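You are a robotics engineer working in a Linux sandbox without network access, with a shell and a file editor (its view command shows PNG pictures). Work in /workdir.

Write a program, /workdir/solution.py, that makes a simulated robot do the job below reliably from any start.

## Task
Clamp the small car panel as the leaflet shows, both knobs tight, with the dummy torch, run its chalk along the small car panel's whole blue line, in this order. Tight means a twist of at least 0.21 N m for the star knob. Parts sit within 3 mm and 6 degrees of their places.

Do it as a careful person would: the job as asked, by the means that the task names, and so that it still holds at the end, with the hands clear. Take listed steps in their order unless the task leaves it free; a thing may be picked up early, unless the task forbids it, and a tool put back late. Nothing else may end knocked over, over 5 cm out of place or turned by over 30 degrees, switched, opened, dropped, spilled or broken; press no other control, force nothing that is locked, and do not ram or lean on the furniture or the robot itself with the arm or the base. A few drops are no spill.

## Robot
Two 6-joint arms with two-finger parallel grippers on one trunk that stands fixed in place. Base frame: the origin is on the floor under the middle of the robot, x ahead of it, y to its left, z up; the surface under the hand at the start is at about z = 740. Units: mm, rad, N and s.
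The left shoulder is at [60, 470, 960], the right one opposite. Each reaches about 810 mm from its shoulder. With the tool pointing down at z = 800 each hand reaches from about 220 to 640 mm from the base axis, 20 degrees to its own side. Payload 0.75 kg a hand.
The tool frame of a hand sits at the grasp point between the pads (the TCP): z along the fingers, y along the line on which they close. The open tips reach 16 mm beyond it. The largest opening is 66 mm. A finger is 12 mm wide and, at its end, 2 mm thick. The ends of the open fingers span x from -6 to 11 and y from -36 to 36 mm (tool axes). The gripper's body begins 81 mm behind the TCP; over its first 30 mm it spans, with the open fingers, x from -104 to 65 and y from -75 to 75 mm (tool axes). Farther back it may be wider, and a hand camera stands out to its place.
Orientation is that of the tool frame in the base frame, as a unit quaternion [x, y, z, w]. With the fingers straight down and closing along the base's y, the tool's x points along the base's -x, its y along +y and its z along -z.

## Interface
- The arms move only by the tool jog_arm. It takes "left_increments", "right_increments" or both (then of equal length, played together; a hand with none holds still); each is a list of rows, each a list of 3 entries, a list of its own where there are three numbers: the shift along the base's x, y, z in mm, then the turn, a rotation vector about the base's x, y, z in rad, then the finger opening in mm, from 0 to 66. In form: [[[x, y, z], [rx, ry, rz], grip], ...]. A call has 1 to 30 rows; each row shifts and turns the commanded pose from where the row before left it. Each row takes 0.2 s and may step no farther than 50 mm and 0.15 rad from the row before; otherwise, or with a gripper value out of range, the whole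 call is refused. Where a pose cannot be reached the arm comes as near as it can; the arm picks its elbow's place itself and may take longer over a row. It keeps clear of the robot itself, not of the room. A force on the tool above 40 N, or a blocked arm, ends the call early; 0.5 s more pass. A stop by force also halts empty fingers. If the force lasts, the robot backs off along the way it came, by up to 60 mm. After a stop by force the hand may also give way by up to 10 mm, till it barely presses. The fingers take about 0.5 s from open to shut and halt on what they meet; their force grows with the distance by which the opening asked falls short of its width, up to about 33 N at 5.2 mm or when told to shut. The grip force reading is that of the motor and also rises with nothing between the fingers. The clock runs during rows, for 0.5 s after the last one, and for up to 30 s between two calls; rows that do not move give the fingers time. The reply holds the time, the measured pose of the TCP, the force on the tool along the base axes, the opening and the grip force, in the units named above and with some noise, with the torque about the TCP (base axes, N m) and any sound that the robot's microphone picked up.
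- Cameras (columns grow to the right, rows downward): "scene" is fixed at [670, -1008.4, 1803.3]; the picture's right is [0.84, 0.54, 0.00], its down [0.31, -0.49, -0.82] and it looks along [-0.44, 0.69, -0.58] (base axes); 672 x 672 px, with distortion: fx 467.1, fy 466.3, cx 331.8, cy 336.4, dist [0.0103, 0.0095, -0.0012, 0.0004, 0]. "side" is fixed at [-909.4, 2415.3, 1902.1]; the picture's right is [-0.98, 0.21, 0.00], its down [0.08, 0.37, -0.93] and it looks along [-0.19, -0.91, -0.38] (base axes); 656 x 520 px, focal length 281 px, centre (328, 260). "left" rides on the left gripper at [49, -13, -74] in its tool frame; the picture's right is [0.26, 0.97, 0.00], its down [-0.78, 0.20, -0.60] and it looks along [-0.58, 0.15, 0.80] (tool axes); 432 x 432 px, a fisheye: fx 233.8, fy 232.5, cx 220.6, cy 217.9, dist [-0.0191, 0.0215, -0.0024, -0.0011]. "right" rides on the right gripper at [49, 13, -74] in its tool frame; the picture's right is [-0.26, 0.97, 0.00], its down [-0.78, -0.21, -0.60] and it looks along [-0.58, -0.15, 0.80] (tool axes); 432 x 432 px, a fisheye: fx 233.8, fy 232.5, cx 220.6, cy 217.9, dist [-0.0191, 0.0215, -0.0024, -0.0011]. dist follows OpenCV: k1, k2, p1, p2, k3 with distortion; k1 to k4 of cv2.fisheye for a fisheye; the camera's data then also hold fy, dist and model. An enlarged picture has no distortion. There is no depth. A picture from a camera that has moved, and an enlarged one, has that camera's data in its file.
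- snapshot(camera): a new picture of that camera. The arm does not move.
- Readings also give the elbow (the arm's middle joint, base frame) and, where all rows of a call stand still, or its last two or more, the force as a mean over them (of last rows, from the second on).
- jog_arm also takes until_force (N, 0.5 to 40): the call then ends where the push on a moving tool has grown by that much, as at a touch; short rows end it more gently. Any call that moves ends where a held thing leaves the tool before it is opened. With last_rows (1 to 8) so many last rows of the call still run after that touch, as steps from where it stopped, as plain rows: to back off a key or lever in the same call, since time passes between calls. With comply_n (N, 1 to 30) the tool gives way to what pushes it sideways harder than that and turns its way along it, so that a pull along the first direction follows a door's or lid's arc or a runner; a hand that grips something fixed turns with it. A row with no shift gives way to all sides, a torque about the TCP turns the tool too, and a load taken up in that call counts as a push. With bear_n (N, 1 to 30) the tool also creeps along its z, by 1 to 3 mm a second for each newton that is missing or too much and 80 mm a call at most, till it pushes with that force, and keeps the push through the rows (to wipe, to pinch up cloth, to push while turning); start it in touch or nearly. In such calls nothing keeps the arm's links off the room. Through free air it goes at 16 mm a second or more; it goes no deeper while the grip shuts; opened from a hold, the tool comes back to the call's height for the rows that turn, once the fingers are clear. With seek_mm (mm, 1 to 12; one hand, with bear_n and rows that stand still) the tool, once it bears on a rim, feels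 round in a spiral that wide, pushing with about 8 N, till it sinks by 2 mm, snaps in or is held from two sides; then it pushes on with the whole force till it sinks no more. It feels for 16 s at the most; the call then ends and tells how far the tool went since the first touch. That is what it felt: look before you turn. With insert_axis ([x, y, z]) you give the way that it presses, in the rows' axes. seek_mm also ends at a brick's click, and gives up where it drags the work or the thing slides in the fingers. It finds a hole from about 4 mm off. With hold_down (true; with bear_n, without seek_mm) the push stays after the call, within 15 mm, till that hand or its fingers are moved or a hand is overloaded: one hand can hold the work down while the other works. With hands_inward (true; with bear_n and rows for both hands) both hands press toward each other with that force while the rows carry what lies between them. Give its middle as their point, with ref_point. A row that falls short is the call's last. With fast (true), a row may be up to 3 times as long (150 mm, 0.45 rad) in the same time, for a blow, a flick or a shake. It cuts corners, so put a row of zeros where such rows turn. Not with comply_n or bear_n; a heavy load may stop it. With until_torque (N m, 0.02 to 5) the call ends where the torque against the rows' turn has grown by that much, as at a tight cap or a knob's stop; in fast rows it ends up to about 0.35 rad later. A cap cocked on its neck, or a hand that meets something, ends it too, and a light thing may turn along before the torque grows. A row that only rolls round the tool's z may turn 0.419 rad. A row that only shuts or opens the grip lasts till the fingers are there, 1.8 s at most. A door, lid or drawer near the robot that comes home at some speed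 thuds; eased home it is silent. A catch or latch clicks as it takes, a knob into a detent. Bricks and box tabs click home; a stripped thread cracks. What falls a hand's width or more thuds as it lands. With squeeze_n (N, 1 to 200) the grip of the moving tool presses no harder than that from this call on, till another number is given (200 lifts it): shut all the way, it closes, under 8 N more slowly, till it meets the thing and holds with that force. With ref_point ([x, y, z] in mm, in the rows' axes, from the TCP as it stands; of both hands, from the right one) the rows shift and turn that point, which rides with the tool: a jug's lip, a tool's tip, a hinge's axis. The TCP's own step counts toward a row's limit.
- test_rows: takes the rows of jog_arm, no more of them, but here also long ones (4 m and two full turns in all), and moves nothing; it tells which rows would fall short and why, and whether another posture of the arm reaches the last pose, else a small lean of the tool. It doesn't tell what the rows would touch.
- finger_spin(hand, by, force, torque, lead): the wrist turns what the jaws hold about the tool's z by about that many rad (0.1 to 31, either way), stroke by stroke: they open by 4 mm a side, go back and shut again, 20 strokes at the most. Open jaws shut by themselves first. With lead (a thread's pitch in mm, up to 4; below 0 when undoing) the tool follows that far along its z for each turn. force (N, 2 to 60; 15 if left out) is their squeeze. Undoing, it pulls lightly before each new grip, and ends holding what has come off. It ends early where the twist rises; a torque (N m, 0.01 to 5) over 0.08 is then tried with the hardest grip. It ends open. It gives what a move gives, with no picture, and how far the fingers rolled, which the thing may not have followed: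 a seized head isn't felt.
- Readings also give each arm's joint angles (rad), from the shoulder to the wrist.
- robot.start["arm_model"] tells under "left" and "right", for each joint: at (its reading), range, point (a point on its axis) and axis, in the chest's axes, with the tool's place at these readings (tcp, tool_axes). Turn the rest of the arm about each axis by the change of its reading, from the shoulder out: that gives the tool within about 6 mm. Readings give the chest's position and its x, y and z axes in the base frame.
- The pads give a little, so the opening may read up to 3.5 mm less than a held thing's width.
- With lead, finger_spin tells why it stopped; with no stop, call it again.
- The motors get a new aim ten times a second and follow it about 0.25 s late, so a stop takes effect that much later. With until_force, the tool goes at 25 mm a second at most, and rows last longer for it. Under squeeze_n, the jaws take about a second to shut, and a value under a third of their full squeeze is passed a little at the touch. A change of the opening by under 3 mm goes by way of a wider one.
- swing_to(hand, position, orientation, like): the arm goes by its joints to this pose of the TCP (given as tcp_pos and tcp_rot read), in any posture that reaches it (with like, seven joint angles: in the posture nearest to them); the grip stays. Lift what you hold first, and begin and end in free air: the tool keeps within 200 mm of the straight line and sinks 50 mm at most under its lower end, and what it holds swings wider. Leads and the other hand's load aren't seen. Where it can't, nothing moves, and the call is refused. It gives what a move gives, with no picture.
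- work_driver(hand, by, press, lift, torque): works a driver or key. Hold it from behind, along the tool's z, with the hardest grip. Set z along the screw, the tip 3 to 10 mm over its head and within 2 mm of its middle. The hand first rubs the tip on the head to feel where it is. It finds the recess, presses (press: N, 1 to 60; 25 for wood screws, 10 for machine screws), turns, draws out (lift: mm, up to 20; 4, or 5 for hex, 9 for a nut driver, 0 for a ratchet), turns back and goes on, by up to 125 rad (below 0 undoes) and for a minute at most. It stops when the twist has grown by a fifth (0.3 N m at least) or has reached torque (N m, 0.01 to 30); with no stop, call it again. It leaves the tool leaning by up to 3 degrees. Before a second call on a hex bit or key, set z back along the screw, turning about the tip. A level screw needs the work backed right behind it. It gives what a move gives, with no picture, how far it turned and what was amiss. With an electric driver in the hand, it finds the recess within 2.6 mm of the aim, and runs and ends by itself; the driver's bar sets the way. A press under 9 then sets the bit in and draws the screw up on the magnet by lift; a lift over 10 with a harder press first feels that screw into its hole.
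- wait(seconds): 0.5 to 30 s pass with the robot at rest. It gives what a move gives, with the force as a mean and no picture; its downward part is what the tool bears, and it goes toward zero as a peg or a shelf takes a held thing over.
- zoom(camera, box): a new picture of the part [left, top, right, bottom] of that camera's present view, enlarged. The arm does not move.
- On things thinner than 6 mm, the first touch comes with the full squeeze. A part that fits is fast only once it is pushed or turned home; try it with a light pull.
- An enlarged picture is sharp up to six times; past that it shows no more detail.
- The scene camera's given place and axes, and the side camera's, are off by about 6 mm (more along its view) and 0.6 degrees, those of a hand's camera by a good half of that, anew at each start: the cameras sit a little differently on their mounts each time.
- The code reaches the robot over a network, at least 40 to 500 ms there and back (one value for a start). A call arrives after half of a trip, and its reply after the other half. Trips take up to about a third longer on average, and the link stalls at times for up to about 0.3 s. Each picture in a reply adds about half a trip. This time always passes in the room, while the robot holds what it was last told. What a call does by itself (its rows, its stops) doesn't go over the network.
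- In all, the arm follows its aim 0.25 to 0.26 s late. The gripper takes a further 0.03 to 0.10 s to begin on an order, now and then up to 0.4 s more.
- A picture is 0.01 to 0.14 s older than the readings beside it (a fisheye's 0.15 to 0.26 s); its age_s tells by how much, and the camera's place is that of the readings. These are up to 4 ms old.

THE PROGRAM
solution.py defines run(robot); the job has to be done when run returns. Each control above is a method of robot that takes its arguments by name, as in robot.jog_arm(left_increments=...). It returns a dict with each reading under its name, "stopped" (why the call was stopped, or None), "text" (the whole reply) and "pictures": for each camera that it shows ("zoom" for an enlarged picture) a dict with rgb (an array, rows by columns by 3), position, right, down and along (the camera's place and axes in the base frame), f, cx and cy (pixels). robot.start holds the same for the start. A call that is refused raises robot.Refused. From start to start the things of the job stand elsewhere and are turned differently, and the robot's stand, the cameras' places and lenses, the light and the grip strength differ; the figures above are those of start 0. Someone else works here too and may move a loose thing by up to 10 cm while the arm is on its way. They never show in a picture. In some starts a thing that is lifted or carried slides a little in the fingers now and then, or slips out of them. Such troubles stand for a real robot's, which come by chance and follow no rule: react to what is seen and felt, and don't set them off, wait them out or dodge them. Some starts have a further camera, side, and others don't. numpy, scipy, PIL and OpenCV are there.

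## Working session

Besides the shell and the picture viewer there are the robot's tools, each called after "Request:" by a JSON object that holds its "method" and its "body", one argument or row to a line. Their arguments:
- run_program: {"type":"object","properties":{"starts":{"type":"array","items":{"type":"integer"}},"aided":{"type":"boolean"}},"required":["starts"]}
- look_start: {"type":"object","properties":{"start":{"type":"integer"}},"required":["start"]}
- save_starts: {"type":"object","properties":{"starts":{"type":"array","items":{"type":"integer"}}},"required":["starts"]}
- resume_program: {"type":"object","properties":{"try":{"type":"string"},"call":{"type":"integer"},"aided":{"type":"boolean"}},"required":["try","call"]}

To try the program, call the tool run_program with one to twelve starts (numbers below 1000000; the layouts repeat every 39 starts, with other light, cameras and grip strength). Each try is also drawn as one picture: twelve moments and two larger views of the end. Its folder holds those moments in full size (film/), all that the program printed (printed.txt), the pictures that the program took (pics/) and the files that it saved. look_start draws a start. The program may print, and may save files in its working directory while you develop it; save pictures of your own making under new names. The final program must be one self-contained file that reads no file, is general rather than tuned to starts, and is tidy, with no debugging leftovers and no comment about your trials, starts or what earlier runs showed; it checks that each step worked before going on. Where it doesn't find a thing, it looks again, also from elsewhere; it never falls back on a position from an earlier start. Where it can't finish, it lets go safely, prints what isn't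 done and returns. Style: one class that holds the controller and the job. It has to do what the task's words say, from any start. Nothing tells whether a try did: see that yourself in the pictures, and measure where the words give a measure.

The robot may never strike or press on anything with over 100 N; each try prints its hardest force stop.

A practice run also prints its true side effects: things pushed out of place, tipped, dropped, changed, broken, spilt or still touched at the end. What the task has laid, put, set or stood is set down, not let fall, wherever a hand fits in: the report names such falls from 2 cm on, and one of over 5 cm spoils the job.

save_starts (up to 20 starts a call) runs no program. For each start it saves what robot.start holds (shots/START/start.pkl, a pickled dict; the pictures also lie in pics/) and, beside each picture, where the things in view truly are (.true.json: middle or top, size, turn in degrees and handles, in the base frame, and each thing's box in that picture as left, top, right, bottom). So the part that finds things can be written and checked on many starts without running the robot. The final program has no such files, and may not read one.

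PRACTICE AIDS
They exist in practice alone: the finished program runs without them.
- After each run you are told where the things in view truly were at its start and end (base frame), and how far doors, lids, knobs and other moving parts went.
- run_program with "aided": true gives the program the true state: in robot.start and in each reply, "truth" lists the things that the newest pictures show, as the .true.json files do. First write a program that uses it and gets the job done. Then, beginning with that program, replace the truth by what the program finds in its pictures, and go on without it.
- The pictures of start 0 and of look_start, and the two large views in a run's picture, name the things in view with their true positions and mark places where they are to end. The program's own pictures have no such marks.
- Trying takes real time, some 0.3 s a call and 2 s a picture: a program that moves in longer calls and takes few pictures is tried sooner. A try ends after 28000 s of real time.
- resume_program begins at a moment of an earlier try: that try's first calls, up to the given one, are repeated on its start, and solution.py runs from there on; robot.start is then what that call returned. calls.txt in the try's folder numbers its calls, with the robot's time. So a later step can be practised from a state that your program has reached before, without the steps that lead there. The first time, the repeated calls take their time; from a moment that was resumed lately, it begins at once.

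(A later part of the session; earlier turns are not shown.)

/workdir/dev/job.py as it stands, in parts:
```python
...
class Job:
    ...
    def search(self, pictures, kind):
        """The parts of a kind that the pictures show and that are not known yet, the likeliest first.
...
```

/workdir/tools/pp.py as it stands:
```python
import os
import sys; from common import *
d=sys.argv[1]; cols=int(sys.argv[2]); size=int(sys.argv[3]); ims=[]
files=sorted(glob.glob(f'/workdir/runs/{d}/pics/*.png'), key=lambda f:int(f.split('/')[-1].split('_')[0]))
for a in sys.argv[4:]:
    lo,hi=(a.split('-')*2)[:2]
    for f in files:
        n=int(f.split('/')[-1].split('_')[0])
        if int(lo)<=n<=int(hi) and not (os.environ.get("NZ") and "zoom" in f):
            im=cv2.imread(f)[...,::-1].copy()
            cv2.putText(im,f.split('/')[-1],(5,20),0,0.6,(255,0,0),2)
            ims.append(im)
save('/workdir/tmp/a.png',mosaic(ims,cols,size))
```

```bash
cd /workdir; sed -n 268,328p src/90_hands.py; grep -n "def gape" -A8 src/*.py; grep -n "def hand_balls" -A22 src/*.py; grep -n "^HOLDS" -B3 -A22 src/*.py; grep -n "def grips" -A24 src/*.py
```

```text
        top = self.point_at(thing, poke, lambda: self.locate(arm, thing, 12))
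        self.lower(arm, PINCH[:3, 3], top - [0, 0, 14], 3)
        end = within_reach(arm, shift(*arm.bias + 1.2 * poke.move - [0, 0, 4]) @ self.tool(arm))
        self.follow(arm, [motor_joints(arm, end)], 4, rests=2)
        self.trace('dragged', gap(poke.pose, self.tool(arm))[:3], self.reading(arm, 'ft_force'))  #DBG
        self.rise(arm, 40)
        self.lose(thing, self.middle(thing) + poke.move, 'had to be drawn clear')

    def check_hold(self, arm, pictures):
        """See how the held thing lies in the fingers. It may have swung or slid since it was taken."""
        kind, tool = arm.held.kind, self.tool(arm)
        firmness = inv(spread([1.5, 0.6, 1.5], [0.03, 0.1, 0.03], inv(arm.taken) @ PINCH))
        for axis in HOLDS[kind].steady:
            firmness[3 + axis, 3 + axis] += 1e6
        screens = self.screens(pictures[0], apply(tool, arm.in_hand[:3, 3]))
        starts = [shift(z=slide) @ tool @ PINCH @ turn(Y, swing) @ inv(PINCH) @ arm.in_hand
                  for slide, swing in ((0, 0), (-4, 0), (3, 0), (0, -0.13), (0, 0.13), (0, -0.28), (0, 0.28))]
        blurs = np.geomspace(2.5, 0.2, 6)
        sights = [fit(pictures, SHAPES[kind], tool @ arm.taken, inv(firmness), blurs, screens, start)
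                  for start in [*starts, tool @ arm.taken]]
        sight = max(sights, key=lambda one: one.found * one.score ** 3)
        self.show('held', pictures, SHAPES[kind], sight, screens)  #DBG
        self.trace('held', kind, round(sight.score, 2), untwist(inv(tool @ PINCH) @ sight.pose @ inv(arm.taken) @ PINCH) * [1, 1, 1, 57, 57, 57], 'w', self.reading(arm, 'width'), [s is sight for s in sights].index(True))  #DBG
        arm.in_hand = inv(tool) @ sight.pose

    # ------------------------------------------------------------ placing things

    def guide_screens(self, arm, tool, mouth):
        """What may hide the guide of the held part: that part, and the things that stand higher."""
        return [(SHAPES[arm.held.kind], tool @ arm.in_hand)] + [
            (form, pose) for form, pose in self.solids()[1:] if apply(pose, form.corners)[:, Z].max() > mouth[Z, 3] + 5]

    def vantage(self, arm, pose, guide, mouth):
        """A pose near a given one from which the held part's guide shows well, even if the hand sags."""
        best, misses = (0, within_reach(arm, shift(z=25) @ pose)), level(circle(0, 0, 4, 3), 7)
        for radius, angle, height in zip(*grid((15, 30, 50), around(12), (0, 25))):
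            tool = shift(radius * np.cos(angle), radius * np.sin(angle), height) @ pose
            if np.isinf(strain(arm, tool)) or self.gaps(arm, tool[None], self.hand(arm), self.table).min() < 8:
                continue
            view = Bag(**{**vars(arm.sample), 'pose': tool @ arm.mount,
                          'screens': [(finger_shape(self.reading(arm, 'width')), tool)]})
            screens = self.guide_screens(arm, tool, mouth)
            shown = min(len(visible(view, guide, mouth @ shift(*miss), screens).points) for miss in misses)
            ray = view.pose[:3, 3] - mouth[:3, 3]
            worth = shown * ray[Z] / norm(ray) / (150 + radius + 2 * height)
            best = max(best, (worth, tool), key=lambda option: option[0])
        return best[1]

    def sight_guide(self, arm, guide, mouth):
        """Where the held part's guide truly is: roughly by the whole jig, then by itself in a close-up."""
        pictures = [self.picture(arm)]
        screens = [(SHAPES[arm.held.kind], self.tool(arm) @ arm.in_hand), *self.solids()[1:]]
        doubt = spread([4, 4, 0.7], 0.008, inv(self.jig) @ mouth)
        jig = max((fit(pictures, SHAPES['jig'], self.jig, doubt, np.geomspace(blur, 0.6, 6), screens)
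                   for blur in (8, 3)), key=lambda one: one.score)
        prior = mouth  #DBG
        if jig.score > 0.55:
            mouth = upright(jig.pose @ inv(self.jig) @ mouth)
        if guide.radius < 100:
            pictures.append(self.close_up(pictures[0], mouth[:3, 3], max(32, 0.8 * guide.radius)))
        self.check_hold(arm, pictures)
src/2_shapes.py:296:def gape(kind):
src/2_shapes.py-297-    """The opening with which the fingers go round a part."""
src/2_shapes.py-298-    return min(OPEN, HOLDS[kind].width + 12)
src/2_shapes.py-299-
src/2_shapes.py-300-
src/2_shapes.py-301-def leans(thing):
src/2_shapes.py-302-    return lean(thing.pose @ inv(PARTS[thing.kind].stances[thing.stance].rest)) > 0.06
src/2_shapes.py-303-
src/2_shapes.py-304-
src/1_geom.py:197:def hand_balls(opening):
src/1_geom.py-198-    """Balls (x, y, z, radius) in the tool frame that cover a hand, with a margin round its body."""
src/1_geom.py-199-    balls = [(50, 0, -92, 30), (-60, 0, -114, 32), (-86, 0, -114, 31), (0, 0, -150, 50), (0, 0, -200, 55)]
src/1_geom.py-200-    balls += [(x, y, -102, 30) for x in (-12, 12) for y in (-55, -20, 20, 55)]
src/1_geom.py-201-    for xs, y, z, radius in (((-4, 3.4, 9), 1, 15, 1.2), ((-3, 9), 3, 7, 3), ((-4, 9), 5.5, -3, 5),
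src/1_geom.py-202-                             ((-7, 10), 9, -17, 8), ((-8, 14), 14, -42, 14), ((-10, 16), 22, -65, 22)):
src/1_geom.py-203-        balls += [(x, side * (opening / 2 + y), z, radius) for x in xs for side in (-1, 1)]
src/1_geom.py-204-    return np.array(balls)
src/1_geom.py-205-
src/1_geom.py-206-
src/1_geom.py-207-def forearm_points(arm, tools):
src/1_geom.py-208-    joints = inverse(arm, tools)
src/1_geom.py-209-    joints[..., 3:] = 0
src/1_geom.py-210-    return apply(forward(arm, joints), [[0, 0, -HAND - back] for back in (60, 120, 180)])
src/1_geom.py-211-
src/1_geom.py-212-
src/2_shapes.py-192-# they may come at it, how many turns of the part hold alike, the axis about which it is taken not to turn in the
src/2_shapes.py-193-# fingers, and its weight (N).
src/2_shapes.py-194-ACROSS = [np.pi / 2, -np.pi / 2]
src/2_shapes.py:195:HOLDS = table('width points yaws slant spins steady weight',
src/2_shapes.py-196-              panel=(56, [(x, 0, 28) for x in (0, -10, 10, -20, 20)], [0], 0.2, 2, [], 1.5),
src/2_shapes.py-197-              torch=(25, [(0, 0, 105)], [0], 0, 24, [Z], 0.7),
src/2_shapes.py-198-              rail=(30, [(0, y, 12) for y in (5, -20, 30, -40, 45, -55, 60)], ACROSS, 0.3, 1, [Y], 2.7),
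src/2_shapes.py-199-              strap=(24, [(0, y, 7) for y in (3, -18, 18, 33)], ACROSS, 0.3, 1, [Y], 0.6),
src/2_shapes.py-200-              knob=(32, [(0, 0, 16)], [0], 0.2, 24, [], 0.2),
src/2_shapes.py-201-              pin=(10, [(0, 0, 24)], [0], 0, 24, [Z], 0.2),
src/2_shapes.py-202-              collar=(22, [(0, 0, 5), (0, 0, 7)], [0], 0, 24, [Z], 0.2))
src/2_shapes.py-203-
src/2_shapes.py-204-# What guides a part into its seat, each with its origin in the middle of its top.
src/2_shapes.py-205-STUD = shape(cone(0, 0, -12, -0.9, 3.95, 3.95) + ring(0, 0, -0.9, 3.95) + ring(0, 0, 0, 3.05))
src/2_shapes.py-206-SOCKET = shape(ring(0, 0, 0, 5.6) + solid(level(box(-9, 9, -9, 9), -1), level(box(-9, 9, -9, 9), 0)))
src/2_shapes.py-207-PINS = shape([piece for x in (-RAIL_X, RAIL_X)
src/2_shapes.py-208-              for piece in pin(x, -16, 0, 5.3) + rim(box(x - 15, x + 15, -74.8, 73.7), -16, 6)])
src/2_shapes.py-209-PIN_HEAD = shape(pin(0, 20, 36, 5.3))
src/2_shapes.py-210-LINE = shape(dome(0))
src/2_shapes.py-211-
src/2_shapes.py-212-# Where each part sits on the jig (on its +x side), its guide, how far that stands above the seat, the height from
src/2_shapes.py-213-# which the part slides home by itself, how far it may be tipped about each axis, and the y of its guide hole.
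src/2_shapes.py-214-SEATS = table('place guide entry slide tip hole',
src/2_shapes.py-215-              rail=((RAIL_X, -0.8, PLATE), STUD, STUD_TOP - PLATE, 6, (0.04, 0.025, 0.015), 48),
src/2_shapes.py-216-              pin=((RAIL_X, PIN_Y, PLATE), SOCKET, 20, 10, (0.05, 0.05, 0.1), 0),
src/2_shapes.py-217-              panel=((0, PIN_Y, 35), PINS, 16, 5, (0.26, 0.03, 0.003), 0),
src/2_shapes.py:238:def grips(kind, slanting):
src/2_shapes.py-239-    """The tool poses, in a part's frame, that can take it, and the cost of each.
src/2_shapes.py-240-
src/2_shapes.py-241-    Those of the first row are square to the part. With the others it swings square as the fingers shut.
src/2_shapes.py-242-    """
src/2_shapes.py-243-    hold = HOLDS[kind]
src/2_shapes.py-244-    slants = hold.slant * np.array([0, -0.5, 0.5, -1, 1] if slanting and hold.slant else [0])
src/2_shapes.py-245-    skew, side = np.array(grid(slants if hold.spins < 3 else [0], slants))[..., None]
src/2_shapes.py-246-    index, yaw, tilt = grid(range(len(hold.points)), hold.yaws, around(80))
src/2_shapes.py-247-    points = np.array(hold.points)[index]
src/2_shapes.py-248-    poses = shift(*points.T) @ turn(Z, yaw + skew) @ turn(X, side) @ turn(Y, np.pi - tilt)
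src/2_shapes.py-249-    off_centre = norm(points - points[0], axis=1) / (8 if kind == 'panel' else 25)
src/2_shapes.py-250-    return poses @ inv(PINCH), off_centre ** 2 + (side / 0.12) ** 2 + (skew / 0.12) ** 2
src/2_shapes.py-251-
src/2_shapes.py-252-
src/2_shapes.py-253-def spins(kind):
src/2_shapes.py-254-    return turn(Z, around(HOLDS[kind].spins))
src/2_shapes.py-255-
src/2_shapes.py-256-
src/2_shapes.py-257-def lobes(kind):
src/2_shapes.py-258-    """The turns about its axis that make a round part look different."""
src/2_shapes.py-259-    return turn(Z, around(36)[:6 if kind == 'knob' else 1])
src/2_shapes.py-260-
src/2_shapes.py-261-
src/2_shapes.py-262-def perch(kind):
```

```bash
cd /workdir; cat src/94_work.py; cat runs/046_start32/printed.txt; cat runs/046_start37/printed.txt; cat tools/dry.py | head -60; ls tools dev
```

```text
    # ------------------------------------------------------------ the whole job

    def empty_hands(self):
        for arm in self.arms:
            if arm.held is not None:
                self.put_aside(arm)

    def persist(self, step, *details):
        """Do a step, beginning it anew with empty hands whenever something is not as it should be."""
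        for _ in range(10):
            try:
                self.empty_hands()
                return step(*details)
            except (LookupError, self.robot.Refused) as trouble:
                print(f'{trouble}; trying again')
                if type(trouble) is not LookupError: print(__import__('traceback').format_exc())  #DBG
        raise RuntimeError('a step went wrong again and again')

    def withdraw(self):
        for arm in self.arms:
            if not arm.parked:
                self.park(arm)

    def work(self):
        steps = [('find the jig and the parts', self.survey), ('find the torch', self.recover, 'torch')]
        steps += [(f'have at hand every {kind}', self.lay_out, kind) for kind in MOUNTED[:0:-1]]
        steps += [(f'mount every {kind}', self.mount, kind) for kind in MOUNTED]
        steps += [('tighten both knobs', self.tighten), ('chalk the blue line', self.chalk_line)]
        for queue in (steps, [('take the hands clear', self.withdraw)]):
            try:
                while queue:
                    self.persist(*queue[0][1:])
                    queue[0][0].startswith('have') or self.mark(queue[0][0].split()[-1])  #DBG
                    del queue[0]
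            except RuntimeError as trouble:
                print(f'Not done, as {trouble}:', '; '.join(step[0] for step in queue))


def run(robot):
    Job(robot).work()
the pin is not where it was; trying again
the collar is not where it was; trying again
the collar left the fingers; trying again
the fingers were held up beside the collar; trying again
the collar had to be drawn clear; trying again
the fingers shut on more than the collar; trying again
the fingers shut on more than the collar; trying again
the collar had to be drawn clear; trying again
the collar left the fingers; trying again
the knob is not where it was; trying again
a knob is tight, at 0.38 N m
a knob is tight, at 0.39 N m
the torch is not where it was; trying again
the blue line is seen to be chalked from end to end
the strap left the fingers; trying again
the panel left the fingers; trying again
the panel is not in its seat; trying again
the collar is not where it was; trying again
the left wrist would have to turn over; trying again
a knob is tight, at 0.44 N m
a knob is tight, at 0.37 N m
the blue line is seen to be chalked from end to end
# the whole job's planning without a robot, on surveyed maps; with a seed, the small parts are scattered anew
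from sv import *
class Dry(Job):
    def trace(s,*w):
        if w[0]=='== lay out': s.out.append('[LAY %s %s>%s]'%w[1:4])
        if w[0]=='== drag': s.out.append('[DRAG %s %s]'%(w[1],w[3])); s.dragged.pose=shift(*w[5])@s.dragged.pose; s.misses-=2; raise LookupError('dragged')
    def drag(s,t): s.dragged=t; Job.drag(s,t)
    def recover(s,k): pass
    def pick(s,p):
        if np.isinf(p.cost): s.bad=p.thing; raise RuntimeError(p.thing.kind.upper()+'!!%s'%p.thing.pose[:2,3].round())
        s.n+=1; s.last=p.thing; s.misses=0
        if p.cost>9: s.out.append('%s:%s%.0f/%.0f%s'%(p.thing.kind[:2],p.arm.name[0].upper(),np.degrees(-np.arcsin(p.hold[2,0])),p.cost,'' if p.direct else '>'))
    def set_down(s,arm,pose): s.last.pose=pose
    def insert(s,arm,pose,h=0): s.last.pose=shift(z=-h)@pose; s.out+=['[SWUNG %s %.2f]'%(s.last.kind,heading(inv(s.jig)@pose))]*bool(h)
    def confirm(s,*a): pass
    bring_home=confirm
def load(run):
    j=Dry.__new__(Dry); vars(j).update(pickle.load(open('/workdir/runs/%s/new_survey.pkl'%run,'rb'))[1]); j.out=[]; j.n=0; j.misses=0; j.surveyed=True
    j.room=np.dstack([depth(j.heights<j.table+step) for step in TERRACES]); return j
def tries(f,*a):
    for _ in range(6):
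        try: return f(*a)
        except LookupError as e:
            if type(e) is not LookupError: raise
    raise RuntimeError('LOOP!!')
def play(j):
    for k in MOUNTED[:0:-1]:
        try: tries(j.lay_out,k)
        except RuntimeError as e: j.out.append(str(e))
    for k in MOUNTED:
        try: tries(j.mount,k)
        except RuntimeError as e:
            j.out.append(str(e))
            for t in j.known(k):
                if t.seat is None: t.seat=j.free_seats(k)[0]; t.pose=j.jig@t.seat
    for k in j.known('knob'):
        try: j.plan_stroke(k)
        except RuntimeError: j.out.append('STROKE!!')
    c=j.plan_chalk(j.known('torch')[0],j.jig@shift(*SEATS['panel'].place)@shift(z=DOME_TOP)).cost-7; j.out+=['ch%.0f'%c]*int(c>9)
def scatter(j,rng):
    for a in j.arms: a.shoulder=a.shoulder+np.r_[rng.uniform(-6,6,2),0]
    for t in j.things:
        if t.kind not in('pin','strap','collar','knob'): continue
        room=np.minimum(j.elbow_room(t,np.dstack([MAP_X,MAP_Y,j.ground])),depth(j.bench)-5)*~j.footprints(j.solids()[:1],0)
        for _ in range(5000):
            p=np.r_[rng.uniform(280,780),rng.uniform(-100,600) if t.kind=='pin' else rng.uniform(-480,30)]
            pose=shift(*p,j.ground[cell_of(p)])@turn(Z,rng.uniform(0,6.3))
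            if min(norm(p-a.shoulder[:2]) for a in j.arms)<732 and room[cell_of(apply(pose,SHAPES[t.kind].edges[:,0]))].min()>6: t.pose=pose; break
def one(a):
    run,seed=a; j=load(run); t=time.time()
    if seed: scatter(j,np.random.default_rng([seed,int(run.split('start')[1])]))
    play(j); print(run,seed,'%.0fs'%(time.time()-t),'picks',j.n,*j.out,flush=True)
if __name__=='__main__':
    from multiprocessing import Pool
    Pool(2).map(one,[(r,s) for s in eval(sys.argv[1]) for r in sys.argv[2:]],1)
dev:
__pycache__
drag.py
drop.py
full.py
harness.py
job.py
kin.py
models.py
press.py
release.py
release_046.py
swing.py
tug.py
vis.py

tools:
__pycache__
all.sh
blk.py
cache.py
cal0.py
cal1.py
cal2.py
cal3.py
cal4.py
common.py
cr.py
dr.py
dr2.py
dry.py
ed.py
ends.py
fitfinger.py
fitjig.py
fitknob.py
fitknob2.py
fitparts.py
fittorch.py
fric.py
fric2.py
fric3.py
fz.py
gd.py
gd2.py
gd3.py
hm.py
hv.py
ins.py
ins2.py
kinerr1.py
kinerr2.py
kinerr3.py
l.sh
lint.py
ls_truth.py
m.py
mm.py
mv.py
off.py
pecks.py
pk.py
pp.py
r.sh
ring.py
scale.py
slip.py
sm.py
st.py
sv.py
t1.py
t10.py
t11.py
t12.py
t2.py
t3.py
t4.py
t5.py
t6.py
t7.py
t8.py
tp.py
tr.py
unproj.py
van.py
why.py
x1.py
x2.py
x3.py
x4.py
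x5.py
```

```bash
cd /workdir; cat > tools/gw.py <<'E'
import glob,re,collections,numpy as np,sys
W=collections.defaultdict(list)
for f in sorted(glob.glob('/workdir/runs/04[0-9]_*/log.txt')+glob.glob('/workdir/runs/03[5-9]_*/log.txt')):
    kind=None; L=open(f).read().splitlines()
    for i,l in enumerate(L):
        m=re.search(r'== plan (\w+)',l)
        if m: kind=m.group(1)
        m=re.search(r'gripped \[?([\d.]+)',l)
        if m:
            h=[x for x in L[i+1:i+8] if ' held ' in x or x.startswith('held')]
            k=re.search(r'held (\w+)',h[0]).group(1) if h else kind
            w2=re.search(r' w \[?([\d.]+)',h[0]).group(1) if h else '0'
            W[k].append((float(m.group(1)),float(w2),f.split('/')[-2]))
for k,v in W.items():
    a=np.array([x[0] for x in v]); print(k,len(a),np.percentile(a,[0,2,10,50,90,98,100]).round(1), sorted(v)[-4:], sorted(v)[:2])
E
python3 tools/gw.py; cat runs/046_start35/pics/621_right.json | head -c 900; grep -n "gripped" runs/045_start57/log.txt | head -3
```

```text
{"position": [290.0, -363.5, 831.9], "right": [-0.9864, 0.1463, 0.0747], "down": [0.1409, 0.5201, 0.8425], "along": [0.0845, 0.8415, -0.5336], "f": 233.8, "cx": 220.6, "cy": 217.9, "fy": 232.5, "dist": [-0.0191, 0.0215, -0.0024, -0.0011], "model": "fisheye", "age_s": 0.175}31:79 150 gripped 29.5 [-1.  -0.4 -1.9]
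53:106 187 gripped 29.6 [ 0.7 -1.   0.1]
105:159 239 gripped 29.5 [ 0.4  0.6 -2.1]Traceback (most recent call last):
  File "/workdir/tools/gw.py", line 12, in <module>
    w2=re.search(r' w \[?([\d.]+)',h[0]).group(1) if h else '0'
       ^^^^^^^^^^^^^^^^^^^^^^^^^^^^^^^^^^^^^^^
AttributeError: 'NoneType' object has no attribute 'group'
```

```bash
cd /workdir/tools; python3 pp.py 046_start35 4 480 405-406 411-412 419-423 607-608 614-615 621-625
```

```text
(no output)
```

View /workdir/tmp/a.png

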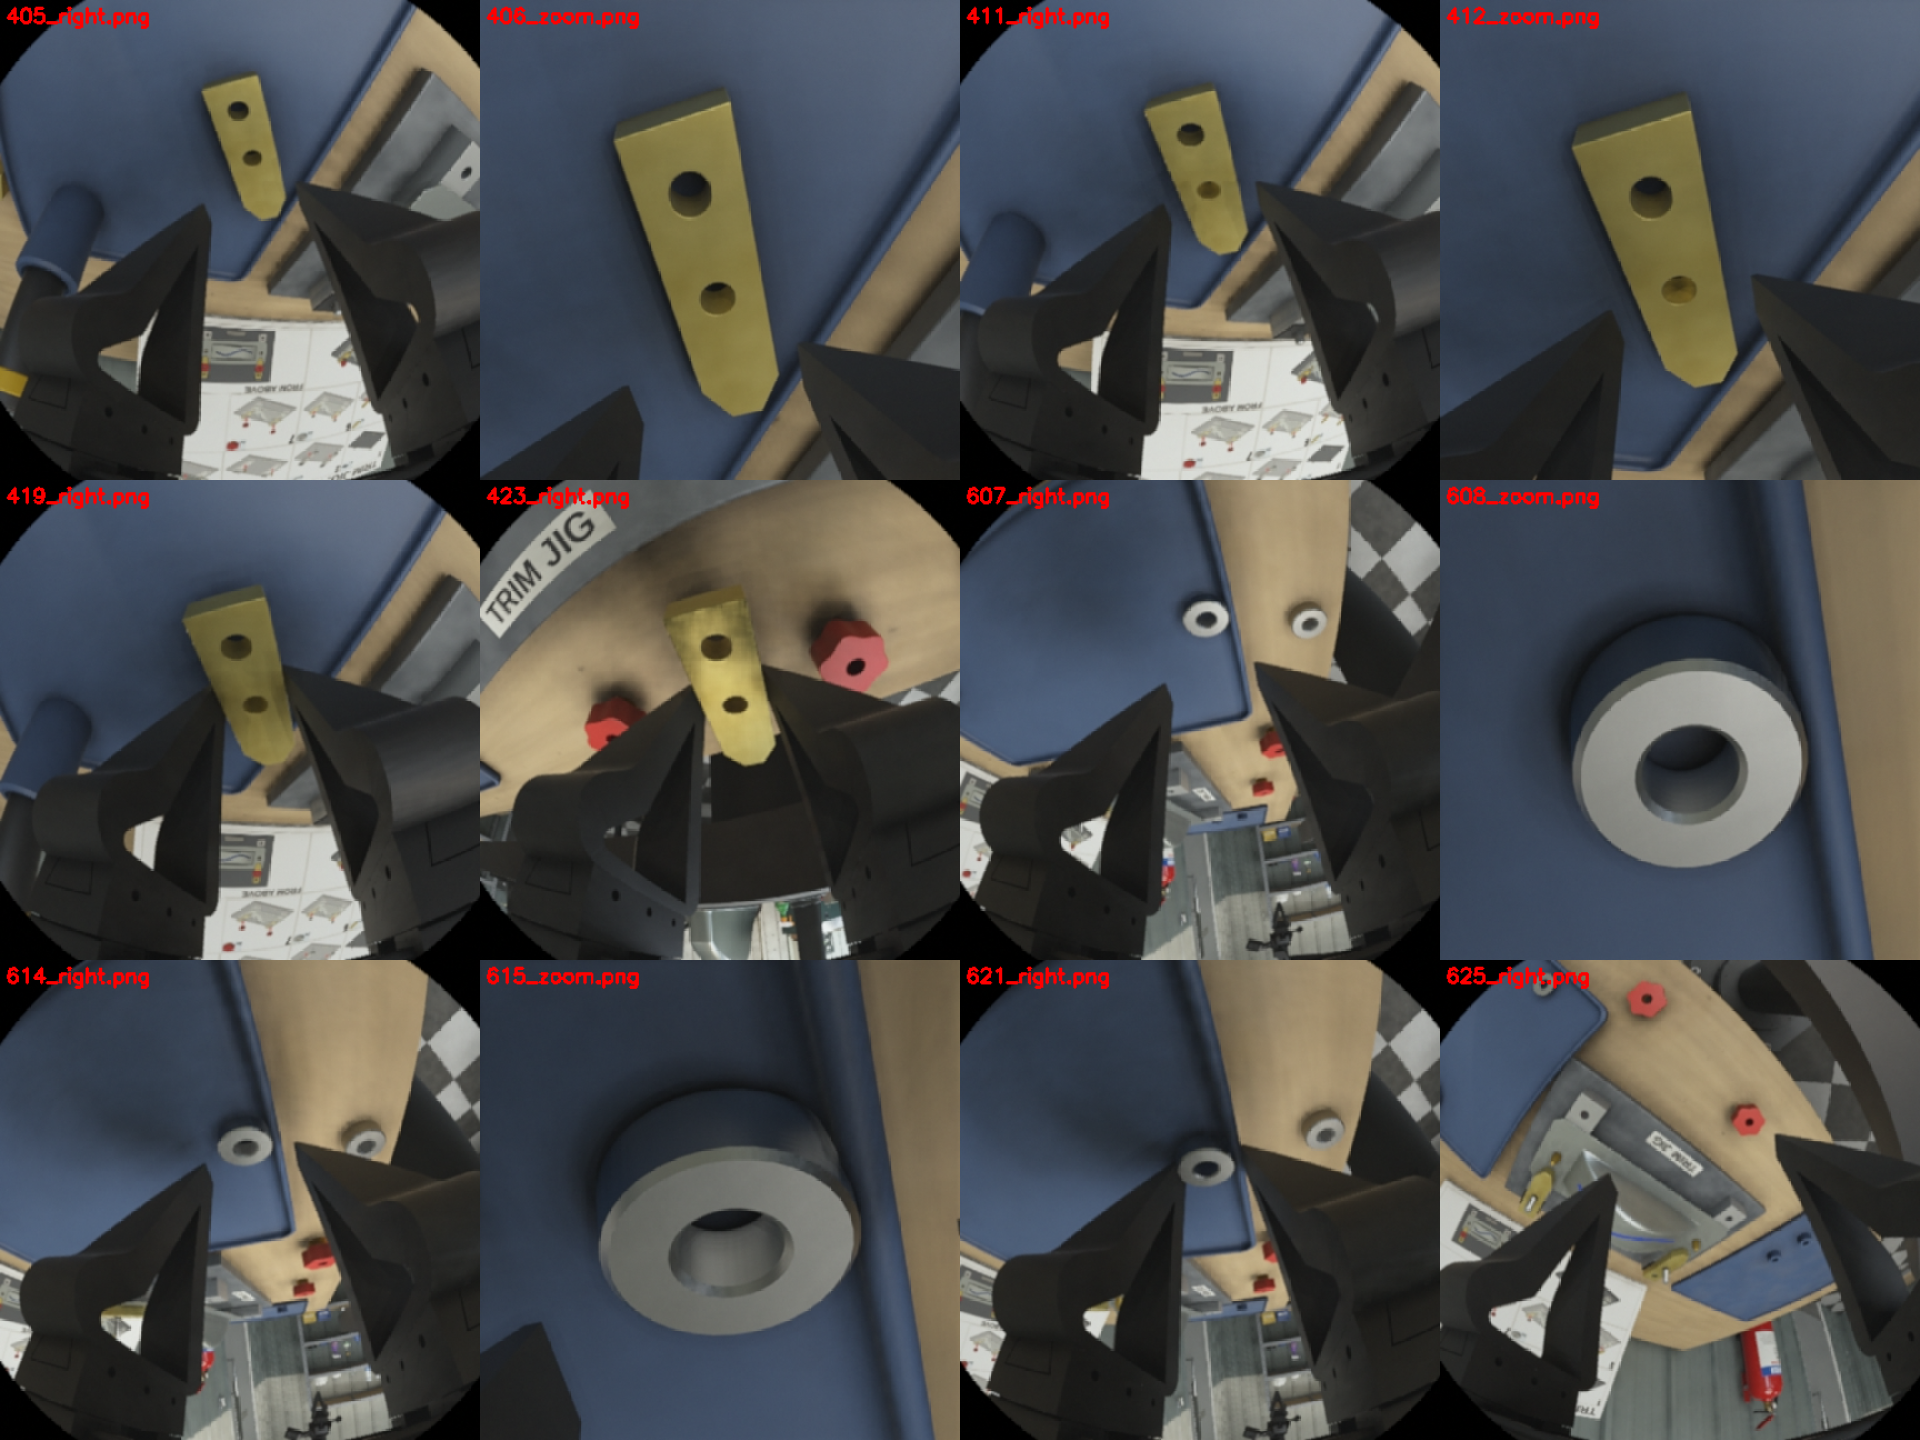

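```bash
cd /workdir; sed -i "s/if ' held ' in x or x.startswith('held')/if ' held ' in x and ' w ' in x/" tools/gw.py; python3 tools/gw.py; cat src/5_motion.py | sed -n 1,130p
```

```text
knob 69 [30.9 30.9 31.  31.6 32.2 32.5 35.4] [(32.2, 32.2, '045_start39'), (32.2, 32.2, '045_start57'), (32.7, 32.7, '045_start46'), (35.4, 35.4, '035_start3')] [(30.9, 30.9, '035_start0'), (30.9, 30.9, '044_start24')]
collar 76 [ 0.1 19.1 19.3 20.3 20.8 21.  25.1] [(20.9, 20.9, '045_start39'), (20.9, 20.9, '045_start59'), (21.2, 21.2, '044_start61'), (25.1, 24.5, '035_start5')] [(0.1, 0.0, '045_start26'), (19.1, 19.1, '035_start2')]
pin 81 [ 8.2  8.2  8.3  8.6  8.9  9.1 12.8] [(9.0, 9.0, '045_start28'), (9.0, 9.0, '045_start59'), (9.2, 9.2, '035_start5'), (12.8, 12.8, '035_start7')] [(8.2, 8.2, '036_start56'), (8.2, 8.2, '036_start7')]
strap 90 [23.1 23.2 23.3 23.5 23.6 23.8 24.3] [(23.7, 23.7, '045_start88'), (23.8, 23.8, '035_start5'), (23.8, 23.8, '045_start59'), (24.3, 23.5, '035_start13')] [(23.1, 23.1, '038_start23'), (23.2, 23.2, '035_start7')]
torch 24 [23.5 23.6 23.8 24.  24.3 24.7 24.9] [(24.2, 24.2, '045_start28'), (24.4, 24.4, '035_start5'), (24.5, 24.5, '044_start61'), (24.9, 24.5, '035_start3')] [(23.5, 23.6, '045_start46'), (23.7, 23.7, '035_start13')]
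rail 111 [29.1 29.3 29.4 29.6 29.9 30.  30.3] [(29.9, 30.0, '036_start56'), (30.0, 30.0, '035_start3'), (30.0, 30.0, '045_start47'), (30.3, 29.8, '044_start25')] [(29.1, 29.1, '045_start47'), (29.2, 29.2, '045_start26')]
panel 30 [50.8 50.9 51.  51.4 51.9 52.1 52.3] [(51.9, 51.9, '035_start5'), (51.9, 51.9, '045_start26'), (52.0, 51.6, '045_start47'), (52.3, 51.7, '036_start8')] [(50.8, 50.8, '045_start46'), (50.9, 50.9, '036_start49')]
None 3 [7.4 7.4 7.4 7.4 7.6 7.7 7.7] [(7.4, 0.0, '039_start22'), (7.4, 0.0, '039_start22'), (7.7, 0.0, '039_start22')] [(7.4, 0.0, '039_start22'), (7.4, 0.0, '039_start22')]
class Job:
    """Drives the robot through the job. A step that cannot be done raises RuntimeError."""

    def __init__(self, robot):
        self.robot = robot
        self.readings = dict(robot.start)
        self.arms = [self.new_arm('left', 1), self.new_arm('right', -1)]
        self.table = 740.0
        self.jig = self.room = self.clue = None
        self.things, self.failures, self.misses, self.surveyed = [], [], 0, False

    def new_arm(self, name, side):
        start = self.robot.start
        camera = start['pictures'][name]
        mount = shift(*camera['position'])
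        axes = np.column_stack([camera[key] for key in ('right', 'down', 'along')])
        mount[:3, :3] = Rotation.from_matrix(axes).as_matrix()
        arm = Bag(name=name, side=side, shoulder=np.add(start['chest position'], start['arm_model'][name]['point'][1]),
                  flaws=np.zeros(8), sense=np.zeros(6), bias=np.zeros(3), grip=OPEN, held=None, in_hand=None,
                  taken=None, parked=False, jolted=False)
        arm.command = self.read_tool(arm)
        arm.mount = inv(arm.command) @ mount
        return arm

    # ------------------------------------------------------------ readings

    def reading(self, arm, name):
        return np.array(self.readings[f'{arm.name}_{name}'])

    def read_tool(self, arm):
        pose = shift(*self.reading(arm, 'tcp_pos'))
        pose[:3, :3] = Rotation.from_quat(self.reading(arm, 'tcp_rot')).as_matrix()
        return pose

    def tool(self, arm):
        return true_tool(arm, self.read_tool(arm))

    def picture(self, arm, box=None):
        """A picture from a hand's camera, or an enlarged part of it."""
        if box is None:
            data = self.robot.snapshot(camera=arm.name)['pictures'][arm.name]
        else:
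            data = self.robot.zoom(camera=arm.name, box=[int(value) for value in box])['pictures']['zoom']
        picture = Bag(image=cv2.GaussianBlur(np.float32(data['rgb']), (0, 0), 0.8), grain=None, hues=None, arm=arm,
                      focal=np.array([data['f'], data.get('fy', data['f'])]),
                      centre=np.array([data['cx'], data['cy']]) - 0.5,
                      fisheye=[*data['dist'][::-1], 1] if data.get('model') == 'fisheye' else None,
                      read=self.read_tool(arm), opening=float(self.reading(arm, 'width')))
        if box is None:
            arm.sample = picture
        return self.register(picture)

    @staticmethod
    def register(picture):
        """Work out where a picture was taken from, by what is known of its arm."""
        tool = true_tool(picture.arm, picture.read)
        picture.pose = tool @ picture.arm.mount
        picture.screens = [(finger_shape(picture.opening), tool)]
        return picture

    def close_up(self, wide, point, radius):
        """An enlarged picture of what lies within a radius of a point."""
        size = np.array(wide.image.shape[1::-1])
        half = np.clip(radius * wide.focal[0] / norm(point - wide.pose[:3, 3]), 36, 120)
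        middle = np.clip(project(wide, point), half, size - half)
        return self.picture(wide.arm, [*(middle - half), *(middle + half)])

    # ------------------------------------------------------------ moving

    def send(self, arm, commands, rests=0):
        """Jog through commanded poses. Gives the reason if the robot stopped early."""
        rows, last, trouble = [], arm.command, None
        for command in commands:
            step = gap(last, command)
            count = int(max(norm(step[:3]) / 48, norm(step[3:]) / 0.145)) + 1
            rows += [step / count] * count
            last = command
        rows += [np.zeros(6)] * rests
        while rows and not trouble:
            batch, rows = np.round(rows[:30], 6), rows[30:]
            increments = [[row[:3], row[3:], float(arm.grip)] for row in batch.tolist()]
            reply = self.robot.jog_arm(**{f'{arm.name}_increments': increments})
            self.readings.update(reply)
            trouble = reply['stopped'] or ''.join(line for line in reply['text'].splitlines() if 'out of reach' in line)
            for row in batch:
                arm.command = nudged(arm.command, row)
        if trouble:
            self.trace('TROUBLE', trouble)  #DBG
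            joints = inverse(arm, self.read_tool(arm))
            arm.command = forward(arm, joints + lead(joints, SAGGED if reply['stopped'] else arm.sense, self.load(arm)))
            arm.jolted = True
        self.mind_load(arm)
        return trouble

    @staticmethod
    def load(arm):
        return 0 if arm.held is None else HOLDS[arm.held.kind].weight

    def follow(self, arm, route, pace=35.0, rests=0):
        """Go through joint readings, at so many mm a row, aiming ahead by what the joints will trail."""
        here = inverse(arm, self.read_tool(arm))
        commands = []
        for goal in route:
            change = goal - here
            marks = forward(arm, np.linspace(here, goal, 4))
            steps = np.array([gap(a, b) for a, b in zip(marks, marks[1:])])
            count = int(max(norm(steps[:, :3], axis=1).sum(), 280 * norm(steps[:, 3:], axis=1).sum()) / pace) + 1
            for joints in np.linspace(here, goal, count + 1)[1:]:
                arm.sense = np.clip(arm.sense + change / count / 0.003, -1, 1)
                commands.append(forward(arm, joints + lead(joints, arm.sense, self.load(arm))))
            here = goal
        return self.send(arm, commands, rests)

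    def pause(self):
        self.readings.update(self.robot.wait(seconds=0.5))

    def set_grip(self, arm, opening):
        arm.grip = opening
        self.send(arm, [], rests=2)

    def rest_pose(self, arm):
        return facing(arm, arm.shoulder + [230, 0, 70], 0)

    def swing(self, arm, pose):
        """Go to a pose by the robot's own planner, after which the commanded pose is known exactly."""
        self.readings.update(self.robot.swing_to(hand=arm.name, position=pose[:3, 3].tolist(),
                                                 orientation=Rotation.from_matrix(pose[:3, :3]).as_quat().tolist()))
        arm.jolted = bool(self.readings['stopped'])
        arm.command = self.read_tool(arm) if arm.jolted else pose
```

```bash
cd /workdir; ls runs/046_start32/pics | grep png | grep -v zoom | sort -n | awk -F_ '$1>500 && $1<1100' | tr '\n' ' '; cd tools; NZ=1 python3 pp.py 046_start32 7 280 580-800
```

```text
502_left.png 515_left.png 521_left.png 524_left.png 530_right.png 535_right.png 544_right.png 546_right.png 559_right.png 565_right.png 574_right.png 576_right.png 590_right.png 602_right.png 605_right.png 608_right.png 615_right.png 622_right.png 625_right.png 636_right.png 646_right.png 656_right.png 659_right.png 662_right.png 668_right.png 671_right.png 675_right.png 681_right.png 690_right.png 693_right.png 698_right.png 708_right.png 720_right.png 723_right.png 729_right.png 737_right.png 740_right.png 754_right.png 765_right.png 778_right.png 785_right.png 788_right.png 792_right.png 797_right.png 810_right.png 815_right.png 827_right.png 842_right.png 845_right.png 850_right.png 859_right.png 861_right.png 864_right.png 867_right.png 870_right.png 873_right.png 880_right.png 887_right.png 889_right.png 901_right.png 909_right.png 912_right.png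 916_right.png 919_right.png 921_right.png 923_right.png 927_right.png 933_right.png 944_right.png 947_right.png 962_right.png 966_right.png 969_right.png 973_right.png 979_right.png 989_right.png 991_right.png 1002_right.png 1005_right.png 1008_right.png 1011_right.png 
```

View /workdir/tmp/a.png

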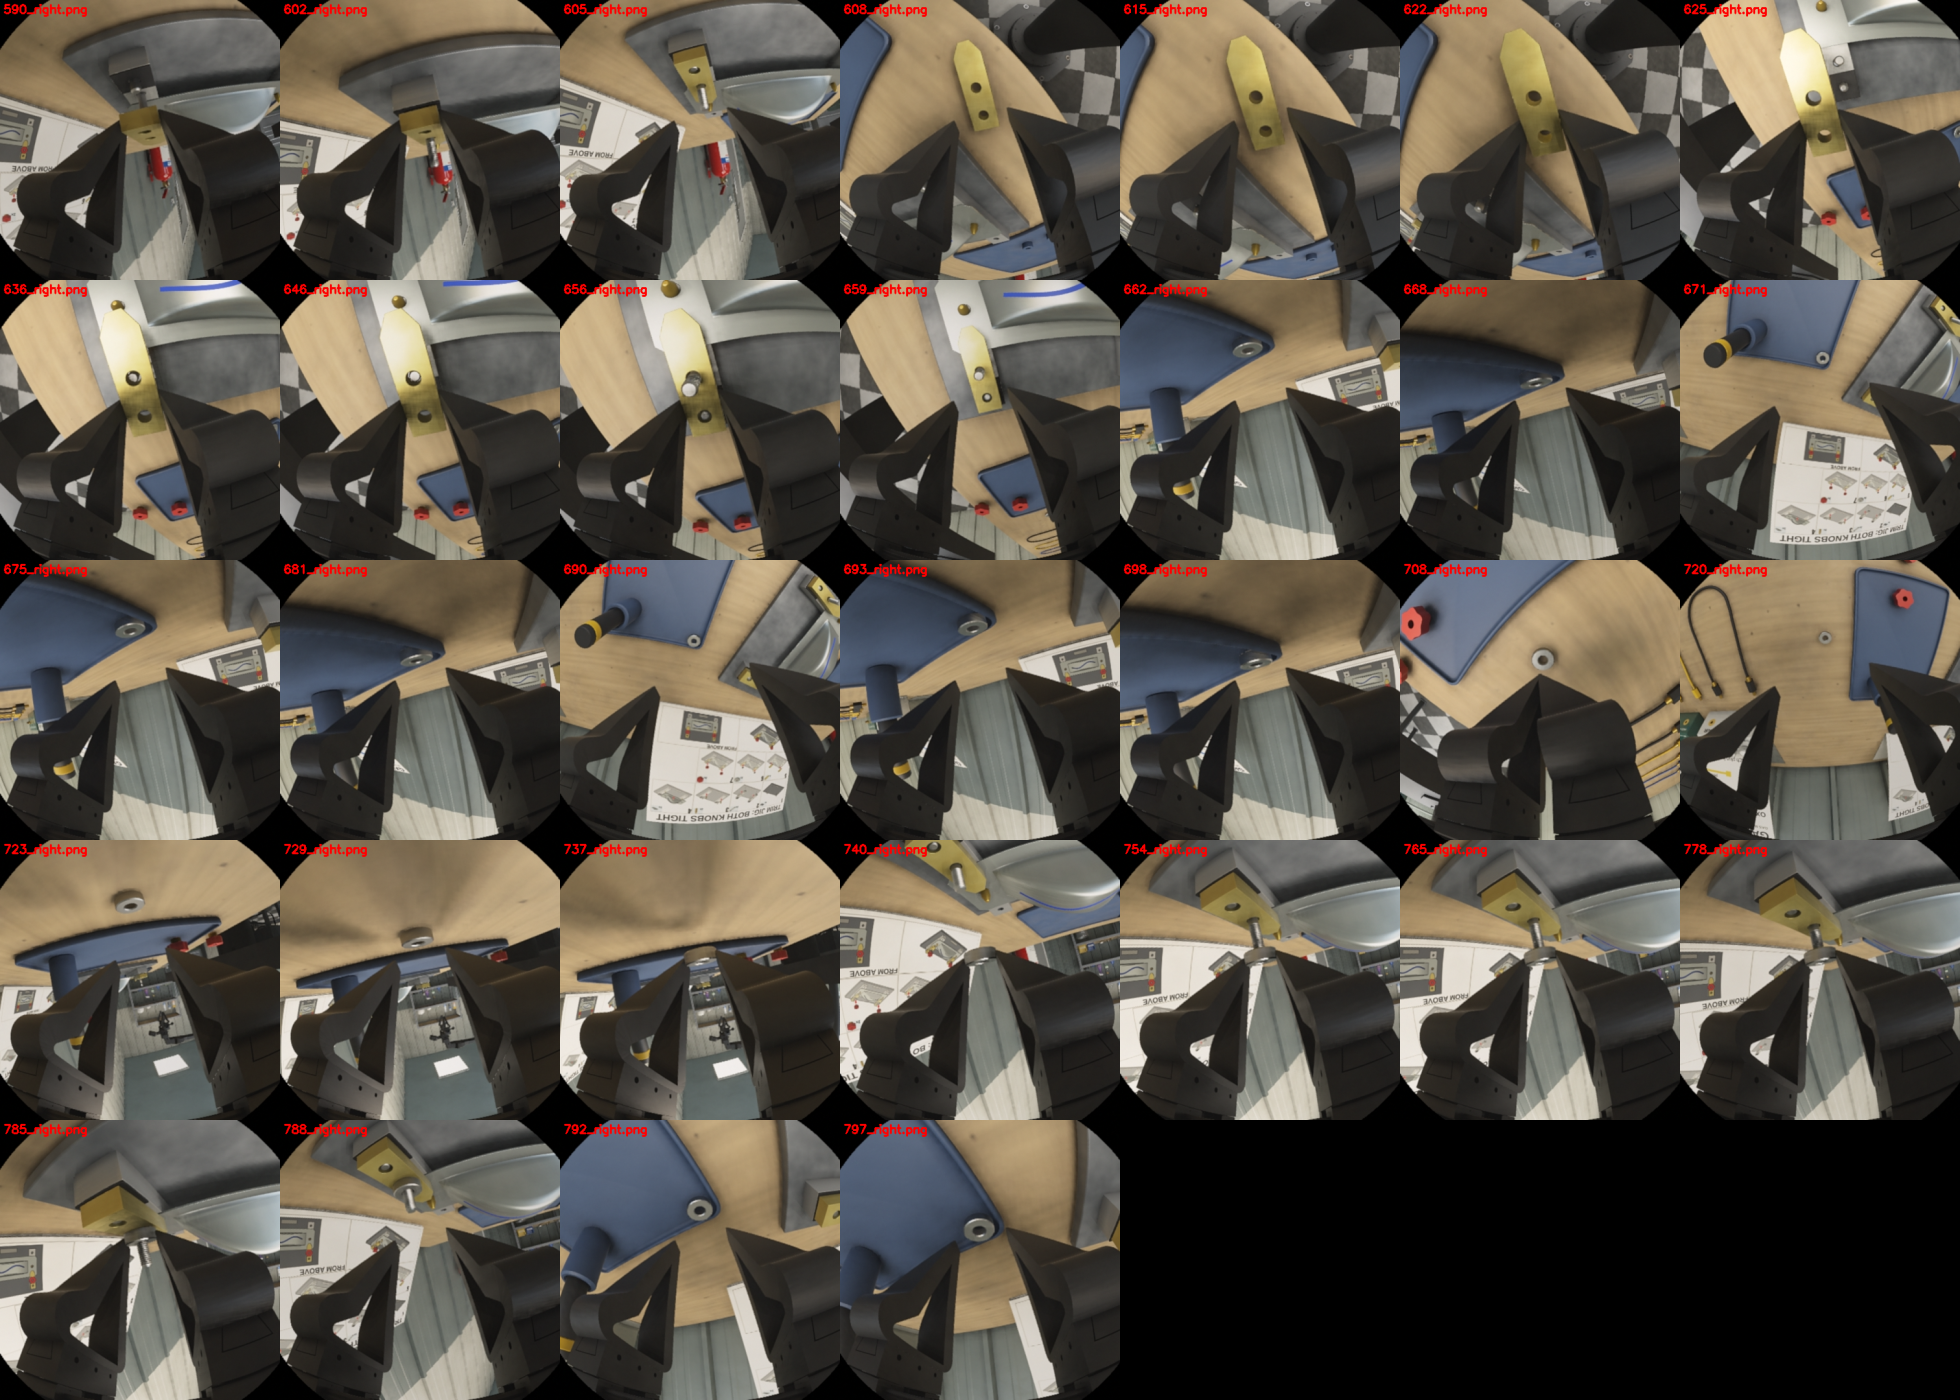

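```bash
cd /workdir/tools; NZ=1 python3 pp.py 046_start32 7 280 810-1030
```

```text
(no output)
```

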